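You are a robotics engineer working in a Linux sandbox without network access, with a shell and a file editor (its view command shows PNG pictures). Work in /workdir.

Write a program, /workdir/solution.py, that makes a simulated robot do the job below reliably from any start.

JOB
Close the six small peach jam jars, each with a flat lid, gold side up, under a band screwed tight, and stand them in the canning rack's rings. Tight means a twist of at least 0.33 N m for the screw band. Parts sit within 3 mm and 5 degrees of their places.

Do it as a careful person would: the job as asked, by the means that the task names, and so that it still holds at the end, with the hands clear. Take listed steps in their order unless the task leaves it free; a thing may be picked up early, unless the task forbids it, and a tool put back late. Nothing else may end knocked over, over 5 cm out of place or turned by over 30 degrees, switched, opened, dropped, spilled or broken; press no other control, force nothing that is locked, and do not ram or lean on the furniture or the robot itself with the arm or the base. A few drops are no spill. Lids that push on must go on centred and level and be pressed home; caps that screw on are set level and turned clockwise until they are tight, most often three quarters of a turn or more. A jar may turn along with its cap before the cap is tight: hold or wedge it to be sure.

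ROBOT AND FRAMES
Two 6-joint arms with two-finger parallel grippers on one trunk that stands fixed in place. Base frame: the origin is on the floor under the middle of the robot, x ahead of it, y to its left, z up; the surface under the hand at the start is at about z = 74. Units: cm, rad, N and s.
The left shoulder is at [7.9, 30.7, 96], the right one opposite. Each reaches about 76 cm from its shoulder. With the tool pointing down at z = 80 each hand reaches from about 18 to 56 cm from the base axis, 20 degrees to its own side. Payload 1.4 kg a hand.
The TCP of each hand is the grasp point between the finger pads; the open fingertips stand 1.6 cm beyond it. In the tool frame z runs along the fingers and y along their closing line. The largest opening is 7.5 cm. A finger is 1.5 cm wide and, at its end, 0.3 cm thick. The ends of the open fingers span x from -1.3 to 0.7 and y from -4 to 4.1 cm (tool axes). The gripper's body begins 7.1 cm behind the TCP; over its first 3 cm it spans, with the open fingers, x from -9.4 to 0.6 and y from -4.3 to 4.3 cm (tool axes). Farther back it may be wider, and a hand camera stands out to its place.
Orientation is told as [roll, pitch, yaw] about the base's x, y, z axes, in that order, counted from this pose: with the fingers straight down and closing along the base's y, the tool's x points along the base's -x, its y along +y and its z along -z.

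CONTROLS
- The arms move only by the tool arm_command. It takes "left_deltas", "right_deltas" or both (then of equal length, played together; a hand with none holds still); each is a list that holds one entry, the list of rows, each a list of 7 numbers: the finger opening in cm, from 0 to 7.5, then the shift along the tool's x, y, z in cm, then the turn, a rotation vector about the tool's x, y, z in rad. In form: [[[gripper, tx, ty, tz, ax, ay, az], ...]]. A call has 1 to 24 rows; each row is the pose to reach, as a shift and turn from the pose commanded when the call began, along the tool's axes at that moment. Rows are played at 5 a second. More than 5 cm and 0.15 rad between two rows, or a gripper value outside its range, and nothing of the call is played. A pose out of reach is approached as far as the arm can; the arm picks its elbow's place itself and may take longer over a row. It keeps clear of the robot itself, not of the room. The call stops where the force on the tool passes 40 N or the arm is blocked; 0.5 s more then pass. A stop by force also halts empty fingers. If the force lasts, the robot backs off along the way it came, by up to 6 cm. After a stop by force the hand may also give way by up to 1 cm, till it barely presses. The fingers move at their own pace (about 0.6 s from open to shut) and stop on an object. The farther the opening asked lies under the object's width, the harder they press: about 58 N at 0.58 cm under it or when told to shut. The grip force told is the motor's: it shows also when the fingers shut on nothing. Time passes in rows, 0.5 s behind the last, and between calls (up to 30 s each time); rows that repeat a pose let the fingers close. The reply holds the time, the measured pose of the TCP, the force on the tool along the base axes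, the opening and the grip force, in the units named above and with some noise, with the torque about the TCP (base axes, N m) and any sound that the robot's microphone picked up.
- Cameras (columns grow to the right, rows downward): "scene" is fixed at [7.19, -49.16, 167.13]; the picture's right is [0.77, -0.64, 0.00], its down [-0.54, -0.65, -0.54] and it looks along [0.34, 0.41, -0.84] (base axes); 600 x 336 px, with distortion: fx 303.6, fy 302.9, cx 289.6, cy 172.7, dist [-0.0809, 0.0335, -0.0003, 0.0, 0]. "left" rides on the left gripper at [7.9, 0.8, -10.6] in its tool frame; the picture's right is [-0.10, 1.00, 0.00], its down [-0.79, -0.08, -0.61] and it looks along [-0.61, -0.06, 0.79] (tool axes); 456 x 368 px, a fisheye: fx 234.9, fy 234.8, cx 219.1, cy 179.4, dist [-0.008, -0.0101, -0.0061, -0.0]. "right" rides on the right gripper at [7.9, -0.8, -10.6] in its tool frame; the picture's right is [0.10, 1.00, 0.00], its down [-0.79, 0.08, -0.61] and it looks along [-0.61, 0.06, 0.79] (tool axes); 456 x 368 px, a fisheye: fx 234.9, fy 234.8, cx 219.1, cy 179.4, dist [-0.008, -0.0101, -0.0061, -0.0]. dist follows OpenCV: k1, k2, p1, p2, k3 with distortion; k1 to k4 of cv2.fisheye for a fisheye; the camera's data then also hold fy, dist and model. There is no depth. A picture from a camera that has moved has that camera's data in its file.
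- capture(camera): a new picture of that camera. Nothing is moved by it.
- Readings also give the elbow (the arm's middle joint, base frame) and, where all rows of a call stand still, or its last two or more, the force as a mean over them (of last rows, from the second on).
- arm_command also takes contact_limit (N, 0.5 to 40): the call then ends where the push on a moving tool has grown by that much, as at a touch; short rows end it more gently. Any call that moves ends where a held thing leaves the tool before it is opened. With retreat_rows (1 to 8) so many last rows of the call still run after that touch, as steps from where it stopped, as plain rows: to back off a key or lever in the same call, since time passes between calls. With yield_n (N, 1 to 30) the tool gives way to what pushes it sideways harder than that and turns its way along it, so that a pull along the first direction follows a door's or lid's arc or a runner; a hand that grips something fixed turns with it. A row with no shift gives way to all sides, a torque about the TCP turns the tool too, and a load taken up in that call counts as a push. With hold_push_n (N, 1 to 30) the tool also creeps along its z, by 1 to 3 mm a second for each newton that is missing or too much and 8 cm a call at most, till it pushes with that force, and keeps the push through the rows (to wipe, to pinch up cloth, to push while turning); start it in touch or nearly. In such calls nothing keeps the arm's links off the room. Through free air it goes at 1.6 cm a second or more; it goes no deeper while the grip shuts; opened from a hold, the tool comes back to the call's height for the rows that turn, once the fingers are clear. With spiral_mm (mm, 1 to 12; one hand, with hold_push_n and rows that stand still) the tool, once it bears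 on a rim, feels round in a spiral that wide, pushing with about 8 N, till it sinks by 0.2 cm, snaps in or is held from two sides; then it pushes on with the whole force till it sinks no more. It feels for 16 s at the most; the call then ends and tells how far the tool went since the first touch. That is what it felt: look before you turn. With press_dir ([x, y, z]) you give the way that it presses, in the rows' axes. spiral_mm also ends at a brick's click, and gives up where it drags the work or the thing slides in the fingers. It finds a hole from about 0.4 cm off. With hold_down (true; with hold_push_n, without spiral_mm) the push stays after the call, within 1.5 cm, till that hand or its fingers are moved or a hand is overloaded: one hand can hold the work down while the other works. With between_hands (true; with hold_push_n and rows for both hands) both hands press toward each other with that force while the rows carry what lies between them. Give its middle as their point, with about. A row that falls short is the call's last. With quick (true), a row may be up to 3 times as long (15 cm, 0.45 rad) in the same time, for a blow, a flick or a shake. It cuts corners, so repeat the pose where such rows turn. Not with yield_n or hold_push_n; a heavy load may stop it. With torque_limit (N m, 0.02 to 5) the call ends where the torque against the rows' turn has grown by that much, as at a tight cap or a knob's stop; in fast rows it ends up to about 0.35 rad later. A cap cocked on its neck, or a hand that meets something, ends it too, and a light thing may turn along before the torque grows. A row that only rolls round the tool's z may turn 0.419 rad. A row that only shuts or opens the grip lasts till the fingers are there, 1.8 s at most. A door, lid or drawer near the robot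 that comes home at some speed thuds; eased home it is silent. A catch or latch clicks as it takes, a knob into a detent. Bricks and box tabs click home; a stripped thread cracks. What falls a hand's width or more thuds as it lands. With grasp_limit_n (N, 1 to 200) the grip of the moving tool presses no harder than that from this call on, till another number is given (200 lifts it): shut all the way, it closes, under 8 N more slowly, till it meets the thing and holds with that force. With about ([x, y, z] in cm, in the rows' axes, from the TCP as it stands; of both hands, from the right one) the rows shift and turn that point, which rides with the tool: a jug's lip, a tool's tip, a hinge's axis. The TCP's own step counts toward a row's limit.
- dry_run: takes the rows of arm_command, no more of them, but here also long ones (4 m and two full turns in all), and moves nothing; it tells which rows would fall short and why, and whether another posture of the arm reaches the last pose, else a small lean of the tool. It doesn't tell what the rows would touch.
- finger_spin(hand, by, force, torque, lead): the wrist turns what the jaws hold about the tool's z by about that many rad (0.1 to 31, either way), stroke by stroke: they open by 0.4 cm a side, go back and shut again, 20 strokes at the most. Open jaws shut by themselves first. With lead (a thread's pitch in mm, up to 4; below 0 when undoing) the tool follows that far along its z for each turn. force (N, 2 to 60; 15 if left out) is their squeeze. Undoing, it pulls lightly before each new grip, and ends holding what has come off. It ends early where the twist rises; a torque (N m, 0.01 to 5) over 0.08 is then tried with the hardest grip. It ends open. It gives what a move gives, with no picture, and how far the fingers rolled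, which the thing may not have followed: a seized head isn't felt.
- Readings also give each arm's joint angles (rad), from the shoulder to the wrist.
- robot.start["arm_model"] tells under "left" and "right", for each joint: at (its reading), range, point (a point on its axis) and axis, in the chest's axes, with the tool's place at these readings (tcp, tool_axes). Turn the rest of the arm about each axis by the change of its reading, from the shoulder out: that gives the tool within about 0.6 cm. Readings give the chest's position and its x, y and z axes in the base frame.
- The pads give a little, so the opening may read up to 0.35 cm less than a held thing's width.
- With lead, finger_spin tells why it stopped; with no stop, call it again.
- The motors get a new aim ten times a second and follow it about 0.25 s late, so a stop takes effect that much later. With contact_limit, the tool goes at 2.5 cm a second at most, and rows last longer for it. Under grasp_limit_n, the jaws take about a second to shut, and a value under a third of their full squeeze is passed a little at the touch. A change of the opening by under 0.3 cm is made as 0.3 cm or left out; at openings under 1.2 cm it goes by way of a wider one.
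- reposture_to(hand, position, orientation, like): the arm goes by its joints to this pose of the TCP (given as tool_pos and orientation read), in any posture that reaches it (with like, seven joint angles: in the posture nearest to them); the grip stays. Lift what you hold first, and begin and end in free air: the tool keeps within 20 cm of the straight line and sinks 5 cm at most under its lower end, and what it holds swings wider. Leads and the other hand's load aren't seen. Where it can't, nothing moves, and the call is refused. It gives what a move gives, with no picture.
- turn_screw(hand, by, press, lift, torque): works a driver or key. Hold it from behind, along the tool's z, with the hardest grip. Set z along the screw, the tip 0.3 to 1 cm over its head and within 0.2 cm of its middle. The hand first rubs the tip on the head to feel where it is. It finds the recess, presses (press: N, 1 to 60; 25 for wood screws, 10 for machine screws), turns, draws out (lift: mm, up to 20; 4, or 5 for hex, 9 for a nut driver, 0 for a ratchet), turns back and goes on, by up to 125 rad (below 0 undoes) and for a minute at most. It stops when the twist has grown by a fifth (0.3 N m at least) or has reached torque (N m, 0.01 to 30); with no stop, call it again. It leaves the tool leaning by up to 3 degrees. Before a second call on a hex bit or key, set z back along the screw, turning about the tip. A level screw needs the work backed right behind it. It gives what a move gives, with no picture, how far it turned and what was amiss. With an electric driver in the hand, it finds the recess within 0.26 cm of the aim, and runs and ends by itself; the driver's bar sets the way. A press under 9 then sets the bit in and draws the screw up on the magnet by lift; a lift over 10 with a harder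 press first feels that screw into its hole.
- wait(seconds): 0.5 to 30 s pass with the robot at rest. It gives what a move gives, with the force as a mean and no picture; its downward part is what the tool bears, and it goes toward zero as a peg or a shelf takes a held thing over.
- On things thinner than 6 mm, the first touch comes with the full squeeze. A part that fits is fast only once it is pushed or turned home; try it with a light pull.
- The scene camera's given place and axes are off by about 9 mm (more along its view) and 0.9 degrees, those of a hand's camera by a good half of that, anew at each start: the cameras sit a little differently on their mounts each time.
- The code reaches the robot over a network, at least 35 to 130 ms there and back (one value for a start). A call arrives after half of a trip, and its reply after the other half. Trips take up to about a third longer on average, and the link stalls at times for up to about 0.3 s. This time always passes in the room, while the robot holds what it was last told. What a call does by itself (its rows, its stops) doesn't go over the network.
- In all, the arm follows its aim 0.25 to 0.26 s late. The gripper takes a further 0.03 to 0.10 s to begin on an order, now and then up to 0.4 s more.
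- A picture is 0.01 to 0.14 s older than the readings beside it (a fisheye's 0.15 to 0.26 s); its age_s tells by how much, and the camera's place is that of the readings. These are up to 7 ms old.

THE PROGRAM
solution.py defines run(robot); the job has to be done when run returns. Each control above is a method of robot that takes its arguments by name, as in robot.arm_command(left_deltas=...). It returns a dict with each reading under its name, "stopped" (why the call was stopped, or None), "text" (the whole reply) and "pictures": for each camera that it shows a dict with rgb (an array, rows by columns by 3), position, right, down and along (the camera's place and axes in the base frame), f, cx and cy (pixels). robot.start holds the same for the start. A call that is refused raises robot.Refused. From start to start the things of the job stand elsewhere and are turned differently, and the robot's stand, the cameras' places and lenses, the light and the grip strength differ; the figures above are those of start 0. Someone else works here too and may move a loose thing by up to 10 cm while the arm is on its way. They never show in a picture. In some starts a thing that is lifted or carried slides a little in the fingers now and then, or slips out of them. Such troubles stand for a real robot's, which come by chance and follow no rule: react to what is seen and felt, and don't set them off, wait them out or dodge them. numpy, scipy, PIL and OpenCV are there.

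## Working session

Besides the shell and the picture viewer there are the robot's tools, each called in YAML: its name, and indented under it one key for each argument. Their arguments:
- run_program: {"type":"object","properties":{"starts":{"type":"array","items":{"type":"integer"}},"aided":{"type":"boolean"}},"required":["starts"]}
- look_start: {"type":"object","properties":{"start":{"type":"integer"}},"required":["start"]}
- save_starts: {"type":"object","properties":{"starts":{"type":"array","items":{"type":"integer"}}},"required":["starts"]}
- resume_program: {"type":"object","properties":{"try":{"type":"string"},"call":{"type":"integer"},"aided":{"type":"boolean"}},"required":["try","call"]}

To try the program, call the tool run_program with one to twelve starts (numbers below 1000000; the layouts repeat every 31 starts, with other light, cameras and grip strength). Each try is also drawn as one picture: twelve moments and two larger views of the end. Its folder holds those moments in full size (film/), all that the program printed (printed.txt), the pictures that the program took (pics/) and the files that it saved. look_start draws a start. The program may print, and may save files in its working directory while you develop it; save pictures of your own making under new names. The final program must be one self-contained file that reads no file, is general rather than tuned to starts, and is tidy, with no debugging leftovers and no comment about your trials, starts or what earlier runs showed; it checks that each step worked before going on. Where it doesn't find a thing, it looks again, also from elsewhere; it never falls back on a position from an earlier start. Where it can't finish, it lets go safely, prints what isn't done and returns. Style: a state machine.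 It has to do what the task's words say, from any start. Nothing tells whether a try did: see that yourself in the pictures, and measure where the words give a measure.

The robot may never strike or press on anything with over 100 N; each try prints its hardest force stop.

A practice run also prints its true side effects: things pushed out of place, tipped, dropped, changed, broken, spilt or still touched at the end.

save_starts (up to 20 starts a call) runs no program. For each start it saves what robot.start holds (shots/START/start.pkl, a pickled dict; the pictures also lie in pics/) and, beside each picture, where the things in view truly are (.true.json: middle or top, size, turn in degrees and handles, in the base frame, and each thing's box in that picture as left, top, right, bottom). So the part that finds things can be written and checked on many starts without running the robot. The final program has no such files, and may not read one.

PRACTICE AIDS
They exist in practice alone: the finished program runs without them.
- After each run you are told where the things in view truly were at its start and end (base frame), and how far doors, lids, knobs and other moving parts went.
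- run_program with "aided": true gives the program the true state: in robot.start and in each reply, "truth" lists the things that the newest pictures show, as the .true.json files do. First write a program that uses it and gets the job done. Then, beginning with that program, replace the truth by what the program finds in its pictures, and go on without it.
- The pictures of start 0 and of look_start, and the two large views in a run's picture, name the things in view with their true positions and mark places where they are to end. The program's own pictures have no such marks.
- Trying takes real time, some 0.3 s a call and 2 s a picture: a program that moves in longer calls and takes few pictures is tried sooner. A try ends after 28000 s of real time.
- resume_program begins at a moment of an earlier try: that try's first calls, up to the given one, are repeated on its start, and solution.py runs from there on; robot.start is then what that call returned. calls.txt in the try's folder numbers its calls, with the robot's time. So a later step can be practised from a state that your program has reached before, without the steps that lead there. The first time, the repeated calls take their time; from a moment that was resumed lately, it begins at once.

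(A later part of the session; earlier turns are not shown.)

```bash
cd /workdir && cat src/e_*.py src/f_*.py
```

```text
# ---------------------------------------------------------------- planning grips and ways

COUNT = 6
RING_TOP = TABLE + 3.2
TABLE_SPACE = (45.0, 0.0), 100.0, TABLE + 11.5      # a column that holds all the things, wherever they are
RINGS = np.array([[x, y, RACK_FLOOR - PLATE] for x in (-9.65, 0.0, 9.65) for y in (-4.8, 4.8)])
HOLD = np.array([-0.3, 0.0, 0.75])          # a held thing's axis goes through this point of the tool,
LID_HOLD = np.array([0.1, 0.0, 1.35])       # and a lid's through this one
PRESS = 8.0                                 # N, on a band while it finds its thread
TIP_CORNERS = np.array([[0.65, 0.0, 1.6], [-1.0, 0.0, 1.6]])
SIGHT = np.array([-0.26, 0.0, 0.966])       # the middle of the camera's clear view, in the tool's axes,
SIGHT_PAST = np.array([-0.14, 0.0, 0.99])   # and of its view past a held thing
LEANS = (0.3, 0.45, 0.15, 0.6, 0.75, 0.0, 0.9, 1.05, -0.3, -0.45, -0.6)
SWINGS = np.array([0.0, 0.25, -0.25, 0.5, -0.5, 0.8, -0.8, 1.1, -1.1, 1.45, -1.45, 1.8, -1.8])
BENDS = (0.55, 0.25)                        # of the elbow: a stretched arm moves less exactly
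FULL_STROKE = np.linspace(1.9, -1.9, 20)


def hand_points():
    """Points on the open hand with its wrist and camera, in the tool's frame."""
    points = [(x, 0.0, -12.4) for x in (0.0, 2.0, 4.0, 6.0)]
    points += product((6.9, 9.7), (-2.2, 0.0, 2.2), (-13.7, -10.8))
    for z, back, side in ((1.6, -1.0, 4.1), (0.0, -2.3, 4.3), (-2.0, -3.9, 4.7), (-3.5, -5.4, 5.4),
                          (-5.0, -9.4, 7.2), (-7.0, -9.4, 7.2), (-9.0, -9.4, 4.5)):
        across = (-side, side) if z > -6 else np.linspace(-side, side, 5)
        points += product(np.linspace(back, 0.65, int((0.65 - back) / 2.5) + 2), across, [z])
    wrist = [circle(r, z, 8) - [4.4, 0, 0] for r, z in ((3, -13), (3, -17), (3.5, -21), (4.5, -25), (4.5, -29))]
    return np.vstack([points, *wrist])


HAND = hand_points()
LEEWAY = np.minimum(0.05 + 0.15 * (1.6 - HAND[:, 2]), 0.9)


def ledge_room(points, ledge):
    return np.maximum(points[..., 0] - ledge, np.abs(points[..., 2] - np.mean(LEDGE_LEVELS)) - np.ptp(LEDGE_LEVELS) / 2)


class Hold:
    """A thing and its pose in the tool's frame."""

    def __init__(self, thing, lean, tip=None):
        self.thing, self.lean = thing, lean
        R = tool_axes(0.0, lean)
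        if tip is None:
            tip = thing.kind.tip if thing.place[2] > BOARD else max(thing.kind.tip, 0.1)
        point = LID_HOLD if thing.kind is FLAT_LID and lean > 0 else HOLD
        self.in_tool = frame(R.T, point + R[2] * (min((TIP_CORNERS - point) @ R[2]) - tip))
        self.origin = None              # the place and the swing at which it was taken

    def pose(self, arm, place, swing):
        """The tool's pose with the thing upright at this place, swung off the line from the shoulder."""
        return frame(about("z", arm.chain.heading_to(place) + swing), place) @ inverse(self.in_tool)

    @property
    def points(self):
        kind = self.thing.kind
        return apply(self.in_tool, np.vstack([circle(kind.radius, z, 12) for z in np.linspace(0, kind.height, 3)]))


@dataclass
class Move:
    """A plan to carry a thing to a place."""
    arm: Arm
    hold: Hold
    pick: float         # the tool's swing where it takes the thing
    place: np.ndarray
    drop: float         # and where it puts it


def covered_kind(known, looks_banded, spare_bands):
    """How far on a covered jar is. A band is hard to tell from afar, so the number of loose ones must agree."""
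    if known is OPEN_JAR or (known is BANDED_JAR and not looks_banded and spare_bands > 0):
        return LIDDED_JAR
    return BANDED_JAR if known is LIDDED_JAR and looks_banded and spare_bands < 0 else known


class Scene:
    """What stands on the table and round it, and the free ways between."""

    def __init__(self):
        self.rack, self.ledge = upright([60.0, 8.0, PLATE]), LEDGE      # until they are measured
        self.things = []
        self.posts = []
        self.barriers = []              # upright columns to keep out of: place, radius and top
        self.footholds = []             # every place where a thing has stood: the table is there

    def of(self, *kinds):
        return [thing for thing in self.things if thing.kind in kinds]

    @property
    def rings(self):
        return apply(self.rack, RINGS)

    def ring_at(self, place):
        return next((ring for ring in self.rings if gap(ring, place) < 2.0), None)

    def standing(self, place):
        """The place at the nearest of the levels on which things stand there."""
        levels = np.array([TABLE if self.ring_at(place) is None else RACK_FLOOR, POST, TABLE + LID_SEAT])
        return np.r_[place[:2], levels[np.argmin(np.abs(levels - place[2]))]]

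    @property
    def front(self):
        """From this x on, a carried thing is surely over the table."""
        return min((mark[0] for mark in self.footholds + self.posts), default=0.0) - 1.0

    def update(self, known, seen):
        """Take over what a survey has found, with what is known of those things; tells whether all were found."""
        jars = [thing for thing in seen if thing.kind in JARS][:COUNT]
        spare_bands = sum(thing.kind is SCREW_BAND for thing in seen) - sum(old.kind in JARS[:2] for old in known)
        for thing in sorted(seen, key=lambda thing: min((gap(thing.place, old.place) for old in known), default=0)):
            alike = [old for old in known if old.kind is thing.kind or (old.kind in JARS and thing.kind in JARS)]
            old = min(alike, key=lambda old: gap(old.place, thing.place), default=None)
            if old is None or gap(old.place, thing.place) > 12.0:
                old = Thing(BANDED_JAR if thing.kind is CLOSED_JAR else thing.kind, thing.place)
            known = [other for other in known if other is not old]
            if thing.kind in JARS[1:]:
                thing.kind = covered_kind(old.kind, thing.kind is CLOSED_JAR, spare_bands)
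            thing.troubles, thing.off = old.troubles, old.off if gap(old.place, thing.place) < 0.8 else None
        for jar in jars:
            jar.place[2] = TABLE if self.ring_at(jar.place) is None else RACK_FLOOR
        lids, bands = (COUNT - sum(jar.kind in kinds for jar in jars) for kinds in (JARS[1:], JARS[2:]))
        loose = [thing for thing in seen if thing.kind is FLAT_LID][:lids] + [thing for thing in seen if thing.kind is SCREW_BAND][:bands]
        self.things = jars + loose
        for thing in self.things:
            marks = self.posts if thing.place[2] > BOARD else self.footholds
            if all(gap(thing.place, mark) > 3.0 for mark in marks):
                marks.append(thing.place)
        return len(self.things) == COUNT + lids + bands

    @contextmanager
    def keeping_out(self, place, radius, top):
        self.barriers.append((place, radius, top))
        try:
            yield
        finally:
            self.barriers.pop()

    @contextmanager
    def supposing(self, thing, place, kind=None):
        """For planning ahead: the scene with one thing elsewhere, or further on."""
        before = thing.place, thing.kind
        thing.place, thing.kind = place, kind or thing.kind
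        try:
            yield
        finally:
            thing.place, thing.kind = before

    def room(self, points, without=None, floor=True):
        """How far each point is from the nearest obstacle, but for the thing left out."""
        x, y, z = np.moveaxis(points, -1, 0).copy()
        along, across, _ = np.moveaxis(np.abs(apply(inverse(self.rack), points)), -1, 0)
        rack = np.minimum(np.maximum(along - 14.2, across - 9.2), np.maximum(along - 17, across - 4))
        room = np.minimum.reduce([
            np.maximum(rack, z - RING_TOP),
            ledge_room(points, self.ledge),
            np.maximum(np.interp(y, *self.back()) + 0.4 * (z - TABLE) - x, np.abs(y - self.rack[1, 3]) - 38),
            z - TABLE + (0 if floor else 99)])
        columns = [(thing.place, thing.kind.radius, thing.top[2]) for thing in self.things if thing is not without]
        columns += [(post, 6.3, BOARD) for post in self.posts] + [((6, side), 6.4, 106.0) for side in (-30, 30)]
        low, high = np.array([[x.min(), y.min(), z.min()], [x.max(), y.max(), z.max()]]) + [[-3], [3]]
        for (u, v, *_), radius, top in columns + self.barriers:
            if low[2] < top and low[0] - radius < u < high[0] + radius and low[1] - radius < v < high[1] + radius:
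                room = np.minimum(room, np.maximum(np.sqrt((x - u) ** 2 + (y - v) ** 2) - radius, z - top))
        return room

    def back(self):
        """For each y, the x up to which the table is free: the card stands behind the rack and the things."""
        ys = np.arange(-60.0, 80.0, 2.0)
        marks = np.array([self.rack[:3, 3], *self.footholds, *self.posts])
        behind_things = np.where(np.abs(ys[:, None] - marks[:, 1]) < 11, marks[:, 0] + 6.0, 0).max(axis=1)
        return ys, np.maximum(behind_things, self.rack[0, 3] + np.abs(self.rack[0, :2]) @ [16.0, 9.2] + 5.5)

    def allows(self, arm, poses, without=None, margin=0.0, bend=BENDS[1], push=0.0):
        """For each run of poses: whether the arm reaches them all and the hand touches nothing there.

        The robot also refuses aims that lie in its own body, as they may while the hand presses."""
        good = arm.chain.reaches(poses, bend=bend).all(axis=-1)
        if good.any():
            poses = poses[good].reshape(-1, 4, 4)
            free = self.room(apply(poses, HAND), without) >= LEEWAY + margin
            free &= ledge_room(apply(arm.chain.aim(arm.chain.true_joints(poses), push), HAND), LEDGE) > 0.1 * push
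            good[good] = free.reshape(good.sum(), -1).all(axis=1)
        return good

    def swings(self, arm, hold, place, bend=BENDS[1]):
        """The swings at which the hand can come down to hold a thing at this place, and lift it."""
        heights = np.linspace(0, max(self.lift(place), hold.thing.kind.hover) + 0.8, 3)
        poses = np.stack([raised(hold.pose(arm, place, SWINGS), height) for height in heights], axis=1)
        return list(SWINGS[self.allows(arm, poses, hold.thing, bend=bend)])

    def lead(self, arm, hold, swing):
        """How far in front of a band the fingers can come down: they only just span its middle."""
        goal, kind = hold.pose(arm, hold.thing.place, swing), hold.thing.kind
        leads = np.outer([2.5, 2.0, 1.5, 0.0] if kind.radius > 3.5 else [0.0], np.cross(goal[:3, 1], Z))
        ways = shifted(goal, leads[:, None] + np.outer([kind.hover + 0.5, kind.height - kind.tip - 0.6], Z))
        return next(iter(leads[self.allows(arm, ways, hold.thing)]), leads[-1])

    def stroke(self, arm, hold, place, without, height=0.0, push=0.0):
        """The longest clockwise run of swings through which the hand can turn what it holds at this place."""
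        poses = hold.pose(arm, place, FULL_STROKE)
        good = self.allows(arm, np.stack([poses, raised(poses, height)], axis=1), without, push=push)
        runs = np.split(np.arange(len(good)), np.flatnonzero(~good))
        return max((list(FULL_STROKE[run[good[run]]]) for run in runs), key=len)

    def lifted(self, arm, hold, place, swing):
        """The pose at which a thing is just clear of its place, and of the ledge."""
        forward = max(0.0, self.ledge + hold.thing.kind.radius + 1.8 - place[0])
        return shifted(hold.pose(arm, place, swing), [forward, 0.0, self.lift(place)])

    def lift(self, place):
        return 2.5 if self.ring_at(place) is None else RING_TOP + 1.3 - RACK_FLOOR

    def route(self, arm, start, goal, hold=None):
        """The rows of the lowest free way from start to goal, or None."""
        chain, ends = arm.chain, np.array([start, goal])
        points, load = (HAND, None) if hold is None else (np.vstack([HAND, hold.points]), hold.thing)
        heavy = load is not None and load.kind in JARS
        radii, least = chain.distance_to(ends[:, :3, 3]), self.room(apply(ends, points), load).min(axis=1)

        def over(T, level, limit):
            """T at this level, drawn in to this radius and leant forward as far as the reach demands."""
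            out, radius = (T[:3, 3] - chain.shoulder) * [1, 1, 0], chain.distance_to(T[:3, 3])
            place = [*(chain.shoulder + out * np.clip(radius, 23, limit) / radius)[:2], level]
            leans = np.outer(np.arange(0.0, 0.35 if heavy else 0.8, 0.1), np.cross(out, Z) / radius)
            poses = frame(Rotation.from_rotvec(leans).as_matrix() @ T[:3, :3], place)
            return next(iter(poses[chain.reaches(poses, margin=0.02, bend=0.2)]), None)

        def straight_up(T, level):
            """A load is raised and lowered straight, so that it would fall back on its place if it slipped."""
            poses = raised(T, np.linspace(level - T[2, 3], 0, 8) if hold else [0.0])
            return next(iter(poses[chain.reaches(poses, margin=0.02, bend=0.2)]), T)

        makeshifts = []
        for rise, limit in [(None, 99), *product((0, 3, 6, 9, 12, 16), (99, 60, 52, 44, 36))]:
            if radii.max() < limit < 99:
                continue
            marks, level = [start, goal], ends[:, 2, 3].max() + (rise or 0)
            if rise is not None:
                marks[1:1] = straight_up(start, level), *(over(T, level, limit) for T in ends), straight_up(goal, level)
                if any(T is None for T in marks):
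                    continue
            marks = [A for A, B in zip(marks, marks[1:]) if A is start or np.linalg.norm((B - A)[:3, 3]) > 0.5] + [goal]
            marks[1:-1] = [T for T in marks[1:-1] if np.linalg.norm((T - start)[:3, 3]) > 0.5]
            rows = np.vstack([arm.sweep(A, B, 2.5 if heavy else 3.5) for A, B in zip(marks, marks[1:])])
            room = self.room(apply(rows, points), load).min(axis=1) + 0.15
            travelled = np.linalg.norm(rows[:, None, :3, 3] - ends[:, :3, 3], axis=-1)
            roomy = np.all(room >= np.minimum((least + 0.15 * travelled).min(axis=1), 1.8))
            over_table = hold is None or rows[:, 0, 3].min() > min(self.front, *ends[:, 0, 3]) - 1.0
            if roomy and over_table:
                return rows
            if np.all(room >= min(least.min(), 1.8)):
                makeshifts.append((not roomy, not over_table, len(makeshifts), rows))
        return min(makeshifts)[-1] if makeshifts else None

    def viewpoints(self, arm, thing, distance, axes):
        """Free poses from which the camera sees the thing's top unhidden; those with the given axes first."""
        lean, swing = np.array(sorted(product(LEANS, SWINGS), key=lambda wish: abs(wish[0] - 0.1) + 0.4 * abs(wish[1]))).T
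        R = np.repeat([*axes, *tool_axes(arm.chain.heading_to(thing.place) + swing, lean)], 2, axis=0)
        sights = np.outer(np.resize([distance, distance + 7], len(R)), SIGHT_PAST if arm.hold else SIGHT) + arm.mount[:3, 3]
        poses = frame(R, thing.top - np.einsum("nij,nj->ni", R, sights))
        for T in poses[arm.chain.reaches(poses)]:
            rays = np.linspace(thing.top + circle(2.5, 0, 6), apply(T, arm.mount[:3, 3]), 20)[3:]
            if self.allows(arm, T[None, None], margin=1.2)[0] and self.room(rays, thing).min() > 0:
                yield T

    def spots(self, thing):
        """Free places on the table for a thing, with the room to spare round it."""
        low, high = np.min(self.footholds + self.posts, axis=0), np.max(self.footholds + self.posts, axis=0)
        low[0] = min(low[0], self.rack[0, 3] - np.abs(self.rack[0, :2]) @ [14.0, 9.2] + 3.0)
        xs, ys = np.arange(low[0] - 0.5, high[0], 1.0), np.arange(low[1], high[1], 1.0)
        places = np.stack(np.meshgrid(xs, ys, [TABLE]), -1).reshape(-1, 3)
        spare = np.minimum(self.room(places - 9 * Z, thing, floor=False), places[:, 0] - self.ledge) - thing.kind.radius
        return places[spare > 1.0], spare[spare > 1.0]

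    def moves(self, arms, thing, places):
        """For each of these places in turn, the handiest move of the thing to it, if one of the arms can manage it.

        After trouble with the thing, the move is done another way."""
        def handy(arm, hold, place):
            easy = self.swings(arm, hold, place, BENDS[0])
            return [(0.6 * abs(swing) + (swing not in easy), swing) for swing in easy[:3] or self.swings(arm, hold, place)[:3]]

        grips = [(arm, hold, handy(arm, hold, thing.place)) for arm, hold in product(arms, [Hold(thing, lean) for lean in LEANS])]
        grips = [grip for grip in grips if grip[2]]
        ideal = 0.3 if thing.kind in JARS else 0.0      # flat things are measured best from straight above
        for place in places if grips else ():
            options = [(a + b + abs(hold.lean - ideal) + 0.2 * arms.index(arm), Move(arm, hold, pick, place, drop))
                       for arm, hold, picks in grips for (a, pick), (b, drop) in product(picks, handy(arm, hold, place))]
            best = (move for _, move in sorted(options, key=lambda option: option[0])[:20])
            yield from list(islice(filter(self.has_route, best), 1 + thing.troubles % 4))[-1:]

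    def has_route(self, move):
        arm, hold = move.arm, move.hold
        ends = self.lifted(arm, hold, hold.thing.place, move.pick), self.lifted(arm, hold, move.place, move.drop)
        return self.route(arm, *ends, hold) is not None


def best_apart(places, costs, count, apart=3.0):
    """The cheapest places that are not too near each other."""
    for _ in range(count):
        if not np.isfinite(costs).any():
            return
        place = places[np.argmin(costs)]
        costs = np.where(gap(places, place) < apart, np.inf, costs)
        yield place


# ---------------------------------------------------------------- moving about and looking round

CLEAR = TABLE + 17.0                        # the hand is above everything from this height on
RACK_GUESSES = ((45, 8), (38, 8), (52, 8), (45, 22), (45, -6))
RACK_VIEWS = ((0.15, -0.7, 36), (0.3, -1.4, 32), (0.7, -0.6, 37), (0.8, 0.1, 35),      # lean, spin, distance
              (0.6, 0.9, 33), (0.3, 1.4, 34), (0.0, 0.6, 31), (0.1, 0.0, 29))
OVERVIEWS = {"left": ((-18, 30, 0.0), (-18, 40, 1.2), (-2, 10, 1.2), (-2, 30, 1.2), (14, 30, 1.2), (6, 40, 1.2),
                      (-2, 30, -1.2), (-2, 50, -1.2), (-18, 50, -1.2)),      # x and y from the rack, and the spin
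             "right": ((-10, -40, -1.2), (-18, -40, 0.0), (-10, -30, 0.0), (-18, -10, 0.0), (-2, -30, 1.2), (-10, -40, 1.2))}


def view_of(arm, target, distance, lean=0.0, spin=0.0):
    """A pose in free air, near the one wished for, from which the camera sees the target."""
    heading = arm.chain.heading_to(target)
    for more in np.arange(0.0, 0.9, 0.08):
        R = tool_axes(heading, lean + more, spin)
        T = frame(R, target - R @ (SIGHT * distance + arm.mount[:3, 3]))
        T = raised(T, max(0.0, CLEAR - min(T[2, 3], apply(T, arm.mount[:3, 3])[2])))
        if arm.chain.reaches(T, margin=0.12):
            return T
    return None


def try_to_go(scene, arm, goal):
    rows = None if goal is None else scene.route(arm, arm.pose, goal, arm.hold)
    if rows is not None:
        arm.play([*rows, goal])
    return rows is not None


def go(scene, arm, goal):
    if not try_to_go(scene, arm, goal):
        raise Setback(f"the {arm.name} arm finds no free way")


def home_of(arm):
    """Out of the other arm's way, high over its own side."""
    heading, place = (0.6, [28.0, 45.0]) if arm.name == "left" else (-0.9, [23.0, -52.0])
    return frame(tool_axes(heading, 0.2), [*place, CLEAR + 6])


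def is_home(arm):
    return np.linalg.norm(arm.pose[:3, 3] - home_of(arm)[:3, 3]) < 2.0


def go_home(scene, arm):
    if not is_home(arm):
        go(scene, arm, home_of(arm))


def survey_rack(scene, arm):
    """Calibrate the arm on the rack's holes; returns the rack's pose as this arm knows it."""
    for x, y in RACK_GUESSES:
        if try_to_go(scene, arm, view_of(arm, np.array([x, y, PLATE]), 38, 0.3)):
            holes = arm.note_rack(arm.look())
            if holes is not None:
                break
    else:
        raise Setback("the rack is not to be seen")
    for sweep in range(4):
        for lean, spin, distance in RACK_VIEWS:
            middle = (holes.min(axis=0) + holes.max(axis=0)) / 2
            if try_to_go(scene, arm, view_of(arm, middle, distance + 2 * sweep, lean, spin * (1 - 0.2 * sweep))):
                picture = arm.look()
                more = arm.note_rack(picture)
                holes = holes if more is None else np.vstack([holes, more])
        rack = arm.calibrate(picture) if len(arm.rack_views) >= 8 else None
        if rack is not None:
            return rack
    raise Setback(f"the {arm.name} arm could not be calibrated")


def calibrate_arms(scene, arms):
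    """Calibrate both arms and give them one frame; returns the rack's pose in it."""
    racks = []
    for arm in arms:
        racks.append(survey_rack(scene, arm))
        go_home(scene, arm)
    if racks[0][:3, 0] @ racks[1][:3, 0] < 0:
        racks[1] = turned(racks[1], about("z", np.pi))
    rack = between(*racks, 0.5)
    for arm, own in zip(arms, racks):
        arm.chain.base = rack @ inverse(own) @ arm.chain.base
    return rack


def measure_ledge(scene, arms):
    reaches = []
    for arm, y in zip(arms, (18.0, -8.0)):
        go(scene, arm, view_of(arm, np.array([26.0, y, TABLE]), 36))
        reaches.append(find_ledge(arm.look()))
        go_home(scene, arm)
    return max(reaches)


def overview(scene, arm, sweep):
    """Pictures of the arm's side of the table; each sweep takes them from other sides."""
    pictures = []
    for x, y, spin in OVERVIEWS[arm.name]:
        target = np.array([max(scene.rack[0, 3] + x, 27.0), scene.rack[1, 3] + y, TABLE])
        view = view_of(arm, target, 36, 0.0, (spin, -spin or 0.9, -0.9 * (spin == 0))[sweep])
        if view is not None and scene.allows(arm, view[None, None], margin=1.0)[0] and try_to_go(scene, arm, view):
            pictures.append(arm.look())
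    go_home(scene, arm)
    return pictures
```

```bash
cd /workdir && cat src/g_*.py
```

```text
# ---------------------------------------------------------------- handling the things

TWIST = 0.56            # N m as the wrists read it, which leaves a margin for their friction
VICE_LEAN, VICE_TIP = np.pi / 2, 1.3


def held_pose(arm):
    return arm.pose @ arm.hold.in_tool


def locate(scene, arm, thing, axes=(), distance=20.0):
    """Measure a thing's place from close by, from several sides if need be; returns the picture that told."""
    cameras = []
    for view in scene.viewpoints(arm, thing, distance, axes):
        camera = apply(view, arm.mount[:3, 3])
        if any(np.linalg.norm(camera - other) < 7.0 for other in cameras) or not try_to_go(scene, arm, view):
            continue
        picture = arm.look()
        fit = fit_shape(picture, thing.kind.shape, upright(scene.standing(thing.place)), reach=12.0, height=0.15)
        painted = paint_share(picture, thing.kind, fit.place) or 0.0
        if fit.support > 0.6 and fit.seen > 0.6 and painted > 0.4 and gap(fit.place, thing.place) < 1.5:
            thing.place = fit.place
            return picture
        cameras.append(camera)
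        if len(cameras) == 3:
            break
    raise Setback(f"the {thing.kind.name} is not where it was")


def last_look(picture, thing):
    """Make sure from just above that the thing is still in its place; returns that place as it now appears."""
    fit = fit_shape(picture, thing.kind.shape, upright(thing.place), reach=12.0, height=0.2)
    if fit.support > 0.55 and gap(fit.place, thing.place) < 0.9:
        return fit.place
    place = find_jam(picture, thing.place) if thing.kind in JARS else fit.place if fit.support > 0.4 else None
    if place is None or gap(place, thing.place) > 0.8:
        raise Setback(f"the {thing.kind.name} has moved")
    return place


def check_hold(arm, picture):
    """Measure how a held lid or band sits in the fingers, in which it may have slid or tipped."""
    hold, shape = arm.hold, arm.hold.thing.kind.shape
    expected = picture.tool @ hold.in_tool
    fit = fit_shape(picture, shape, expected, reach=10.0, height=0.03)
    if fit.support < 0.6:
        starts = (raised(turned(expected, rot(tip * picture.tool[:3, 1])), slide)
                  for slide, tip in product((0.0, -0.3, -0.6), (0.0, -0.1, 0.1, -0.2, 0.2)))
        slid = max((fit_shape(picture, shape, start, 12.0, 0.2, 0.05) for start in starts), key=lambda fit: fit.support)
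        fit = slid if slid.support > fit.support + 0.12 else fit
    if fit.support < 0.4:
        raise Setback(f"the {hold.thing.kind.name} does not sit well in the fingers")
    hold.in_tool = inverse(picture.tool) @ fit.pose


def check_width(arm, kind):
    if abs(arm.width - (2 * kind.radius - 0.2)) > 0.4:
        raise Setback(f"the {arm.name} hand does not hold the {kind.name}")


def reach_round(arm, goal, lead, kind):
    """Lower the open hand in front of a thing and draw it back round it; tells whether the way was free."""
    brink = raised(shifted(goal, lead), kind.height - kind.tip + 0.4)
    arm.move(brink, 0.6)
    arm.settle(brink, [0.4, 0.08, 0.3])
    free = arm.descend(raised(brink, -1.0) if lead.any() else goal, 1.4)
    if free:
        arm.settle(goal, [0.2, 0.15, 0.12], tries=5)
    return not arm.touches or arm.pose[2, 3] < goal[2, 3] + 0.25


def grasp(scene, arm, hold, swing):
    """Come down on a thing and grip it where it stands."""
    thing, kind = hold.thing, hold.thing.kind
    locate(scene, arm, thing, axes=[hold.pose(arm, thing.place, swing)[:3, :3]])
    lead = scene.lead(arm, hold, swing)
    hover = shifted(hold.pose(arm, thing.place, swing), lead + kind.hover * Z)
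    go(scene, arm, hover)
    for _ in range(3):
        arm.settle(hover, [0.3, 0.15, 0.3])
        thing.place = last_look(arm.look(), thing)
        if reach_round(arm, hold.pose(arm, thing.place, swing), lead, kind):
            break
        arm.relax()
        arm.move(raised(arm.pose, hover[2, 3] - arm.pose[2, 3]))
    else:
        raise Setback(f"the {arm.name} hand has met something")
    arm.grip(0.0, kind.squeeze)
    check_width(arm, kind)
    hold.in_tool[:3, 3] = apply(inverse(arm.pose), thing.place) * [1, 0, 1]
    hold.origin = thing.place, swing
    arm.hold = hold


def lift(scene, arm):
    hold = arm.hold
    arm.move(scene.lifted(arm, hold, *hold.origin), load=hold.thing.kind.weight)
    check_width(arm, hold.thing.kind)


def take(scene, arm, hold, swing):
    grasp(scene, arm, hold, swing)
    lift(scene, arm)
    if hold.thing.kind not in JARS:
        check_hold(arm, arm.look())


def let_go(arm, height):
    arm.grip(OPEN)
    arm.hold = None
    arm.move(raised(arm.pose, height), load=0.0)


def lower(arm, place, swing, within):
    """Stand the held thing this near its place, let that bear the weight only then, and withdraw."""
    hold, kind = arm.hold, arm.hold.thing.kind
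    goal = hold.pose(arm, place, swing)
    for attempt in range(4):
        if attempt:
            arm.move(raised(goal, 0.9), load=kind.weight)
        if arm.descend(raised(goal, 0.6), 1.0):
            arm.settle(raised(goal, 0.6), [within, 0.7 * within, 0.25])
            arm.descend(goal, 0.35)
        if arm.pose[2, 3] - goal[2, 3] > 1.5:
            raise Setback(f"something is in the way of the {kind.name}")
        arm.play([raised(arm.pose, -0.1)] * 6, load=0.0)
        if gap(held_pose(arm)[:3, 3], place) < within:
            break
    hold.thing.place, hold.thing.off = np.r_[held_pose(arm)[:2, 3], place[2]], None
    let_go(arm, kind.hover)


def set_down(scene, arm, place, swing):
    hold = arm.hold
    go(scene, arm, scene.lifted(arm, hold, place, swing))
    check_width(arm, hold.thing.kind)
    if scene.ring_at(place) is None:
        return lower(arm, place, swing, 0.5)
    picture = arm.look()
    if is_astray(scene.rack, rack_holes(picture)):
        raise Setback("the rack has moved")
    shift = rack_shift(picture, scene.rack, place)
    place = place if shift is None else place + shift
    arm.settle(raised(hold.pose(arm, place, swing), scene.lift(place) - 0.6), [0.12, 0.12, 0.3])
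    lower(arm, place, swing, 0.1)


def nudge(scene, arm, hold, swing, shift):
    """Move a thing a little way where it stands."""
    grasp(scene, arm, hold, swing)
    place = hold.thing.place + shift
    arm.move(raised(hold.pose(arm, place, swing), 1.0), speed=0.5, load=hold.thing.kind.weight)
    lower(arm, place, swing, 0.1)


def measure_in_ring(scene, arm, jar):
    """How far a jar stands off its ring's middle, measured against the holes round it."""
    picture = locate(scene, arm, jar, distance=25.0)
    ring = scene.ring_at(jar.place)
    if ring is None:
        raise Setback("the jar does not stand in a ring")
    shift = rack_shift(picture, scene.rack, ring)
    return (jar.place - ring - (0.0 if shift is None else shift)) * [1, 1, 0]


def hover_over(scene, arm, jar, height, swing):
    """Bring the held lid or band exactly over a jar, with its foot this high over the jar's."""
    hold = arm.hold
    check_hold(arm, locate(scene, arm, jar, axes=[hold.pose(arm, jar.place, swing)[:3, :3]]))
    go(scene, arm, hold.pose(arm, jar.place + (height + 1.0) * Z, swing))
    arm.settle(hold.pose(arm, jar.place + height * Z, swing), [0.08, 0.05, 0.15], tries=6)


def press_down(arm):
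    """Press with the held thing where it is; returns the height that its foot comes to."""
    arm.play([arm.pose] * 3, push=np.array([0.5, 1.0, 1.0]) * PRESS)
    return held_pose(arm)[2, 3]


def lay_lid(scene, arm, jar, swing):
    """Lay the held lid on the jar, without the fingertips bearing on its rim."""
    hold = arm.hold
    hover_over(scene, arm, jar, LID_SEAT + 1.0, swing)
    seen = find_jam(arm.look(), jar.place)
    if seen is not None and gap(seen, jar.place) > 0.7:
        raise Setback("the jar has moved")
    goal = hold.pose(arm, jar.place + (LID_SEAT + 0.3) * Z, swing)
    arm.descend(goal, 0.4)
    arm.settle(goal, [0.1, 0.1, 0.12], tries=3)
    hold.thing.place = jar.place + LID_SEAT * Z
    jar.kind = LIDDED_JAR
    let_go(arm, 3.0)


def centre_lid(scene, arm, hold, jar, swing):
    """A lid settles in the middle of the rim; one that has stayed on its edge is moved there."""
    lid = hold.thing
    for _ in range(3):
        locate(scene, arm, lid)
        if gap(lid.place, jar.place) < 0.25:
            break
        nudge(scene, arm, Hold(lid, hold.lean), swing, (jar.place - lid.place) * [1, 1, 0])
    jar.place[:2] = lid.place[:2]


def seat_band(scene, arm, jar, swing):
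    """Set the held band level over the lid, down on the jar's thread."""
    hold = arm.hold
    for _ in range(3):
        hover_over(scene, arm, jar, LIDDED_JAR.height + 0.4, swing)
        arm.descend(hold.pose(arm, jar.place + THREAD_START * Z, swing), 0.4)
        if abs(press_down(arm) - jar.place[2] - THREAD_START) < 0.35:
            return
        arm.relax()
        arm.move(raised(arm.pose, 2.5))
    raise Setback("the band does not go over the lid")


def along_thread(arm, start, swings):
    """The poses that turn the held band through these swings, about its own axis and down its thread."""
    return raised(arm.hold.pose(arm, start, swings), (swings - swings[0]) * THREAD_PITCH / (2 * np.pi))


def turn_band(arm, stroke):
    """Turn the held band on to the thread of the standing jar, which is pressed on the table meanwhile."""
    swings = np.linspace(stroke[0], stroke[-1], int((stroke[0] - stroke[-1]) / 0.12) + 2)
    poses = along_thread(arm, held_pose(arm)[:3, 3], swings)
    arm.play([*poses[1:], poses[-1]], push=PRESS, twist=0.05)
    arm.relax()


def vice_poses(arm, jar, place, swing):
    """The poses by which a level hand comes to a jar in the air: its entry, its halt and its grip."""
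    grip = Hold(jar, VICE_LEAN, VICE_TIP).pose(arm, place, swing)
    back = -grip[..., :3, 2]
    entry = shifted(Hold(jar, VICE_LEAN - 0.25, VICE_TIP).pose(arm, place, swing), 15.0 * back + 2.0 * Z)
    return np.stack([entry, shifted(grip, 5.5 * back), grip], axis=-3)


def plan_meeting(scene, turner, holder, jar):
    """Where one hand can hold the jar by its band in the air and the other by its body."""
    places = np.array(list(product(np.arange(22.0, 49.0, 2.0), np.arange(-46.0, -6.0, 2.0), TABLE + np.array([12, 14, 16.5]))))
    swings = np.array([0.0, 0.15, -0.15, 0.3, -0.3])
    costs = (gap(places, jar.place) / 4 + np.abs(holder.chain.distance_to(places) - 62) + 2 * places[:, 2]
             + np.abs(turner.chain.distance_to(places) - 28) + 3 * np.maximum(scene.front - places[:, 0], 0))
    for place in places[np.argsort(costs)]:
        good = scene.allows(holder, vice_poses(holder, jar, place, swings), jar, margin=1.0)
        stroke = scene.stroke(turner, turner.hold, place, jar) if good.any() else []
        if len(stroke) >= 16:
            return place, swings[good][0], stroke
    raise Setback("the hands find no place to meet")


def grip_jar_body(holder, jar, place, swing):
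    """Close the level hand, from its halt, round the jar that the other hand holds out."""
    holder.settle(vice_poses(holder, jar, place, swing)[1], [0.25, 0.12, 0.3])
    place = find_jam(holder.look(), place)
    if place is None:
        raise Setback("the jar does not hang from its band")
    _, halt, grip = vice_poses(holder, jar, place, swing)
    holder.settle(halt, [0.25, 0.08, 0.3])
    for share in (0.35, 0.7, 1.0):
        holder.move(between(halt, grip, share), 0.8)
        if holder.touches:
            raise Setback(f"the {holder.name} hand has met something")
    holder.settle(grip, [0.2, 0.15, 0.2])
    holder.grip(0.0)
    check_width(holder, OPEN_JAR)


def twist_band(turner, holder, stroke):
    """Turn the band on the held jar till it is tight or the stroke ends; tells whether it is tight."""
    poses = along_thread(turner, held_pose(turner)[:3, 3], np.arange(stroke[0], stroke[-1] - 0.05, -0.03))
    if not turner.play(poses[2:-6:2], torque_limit=0.25):
        return False
    tight = False
    for pose in poses[np.argmin(np.linalg.norm(poses[:, :3, :3] - turner.pose[:3, :3], axis=(1, 2))) + 1:]:
        turner.play([pose] * 3, push=0.0)
        tight = (turner.reading("wrist_torque")[2] - holder.reading("wrist_torque")[2]) / 2 > TWIST
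        if tight:
            break
    turner.relax()
    return tight


def tighten(scene, turner, holder):
    """Screw the band tight in the air: one hand turns it while the other holds the jar."""
    jar = turner.hold.thing
    place, swing, stroke = plan_meeting(scene, turner, holder, jar)
    entry, halt, _ = vice_poses(holder, jar, place, swing)
    start = turner.hold.pose(turner, place, stroke[0])
    for _ in range(4):
        go(scene, turner, start)
        turner.settle(start, 0.15)
        if is_home(holder):
            with scene.keeping_out(place, 11.0, TABLE + 60):
                go(scene, holder, entry)
        holder.move(halt, speed=2.0)
        try:
            grip_jar_body(holder, jar, place, swing)
            if twist_band(turner, holder, stroke):
                jar.kind = CLOSED_JAR
        finally:
            holder.grip(OPEN)
            holder.move(halt)
            holder.move(entry, speed=2.0)
        if jar.kind is CLOSED_JAR:
            break
    with scene.keeping_out(place, 11.0, TABLE + 60):
        go_home(scene, holder)
    if jar.kind is not CLOSED_JAR:
        raise Setback("the band does not get tight")


def put_back(scene, arm, skip=0):
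    """Set the held thing down where it was taken, or else on a free spot near there."""
    hold, (origin, _) = arm.hold, arm.hold.origin
    if hold.thing.kind not in JARS:
        hold.in_tool = Hold(hold.thing, hold.lean).in_tool      # the table levels it if it has tipped
    places, spare = scene.spots(hold.thing)
    for place in [origin, *best_apart(places, gap(places, origin) - 2 * np.minimum(spare, 4.0), 40)][skip:]:
        for swing in scene.swings(arm, hold, place)[:3]:
            if scene.route(arm, arm.pose, scene.lifted(arm, hold, place, swing), hold) is not None:
                return set_down(scene, arm, place, swing)
    raise Setback(f"there is no place for the {hold.thing.kind.name}")
```

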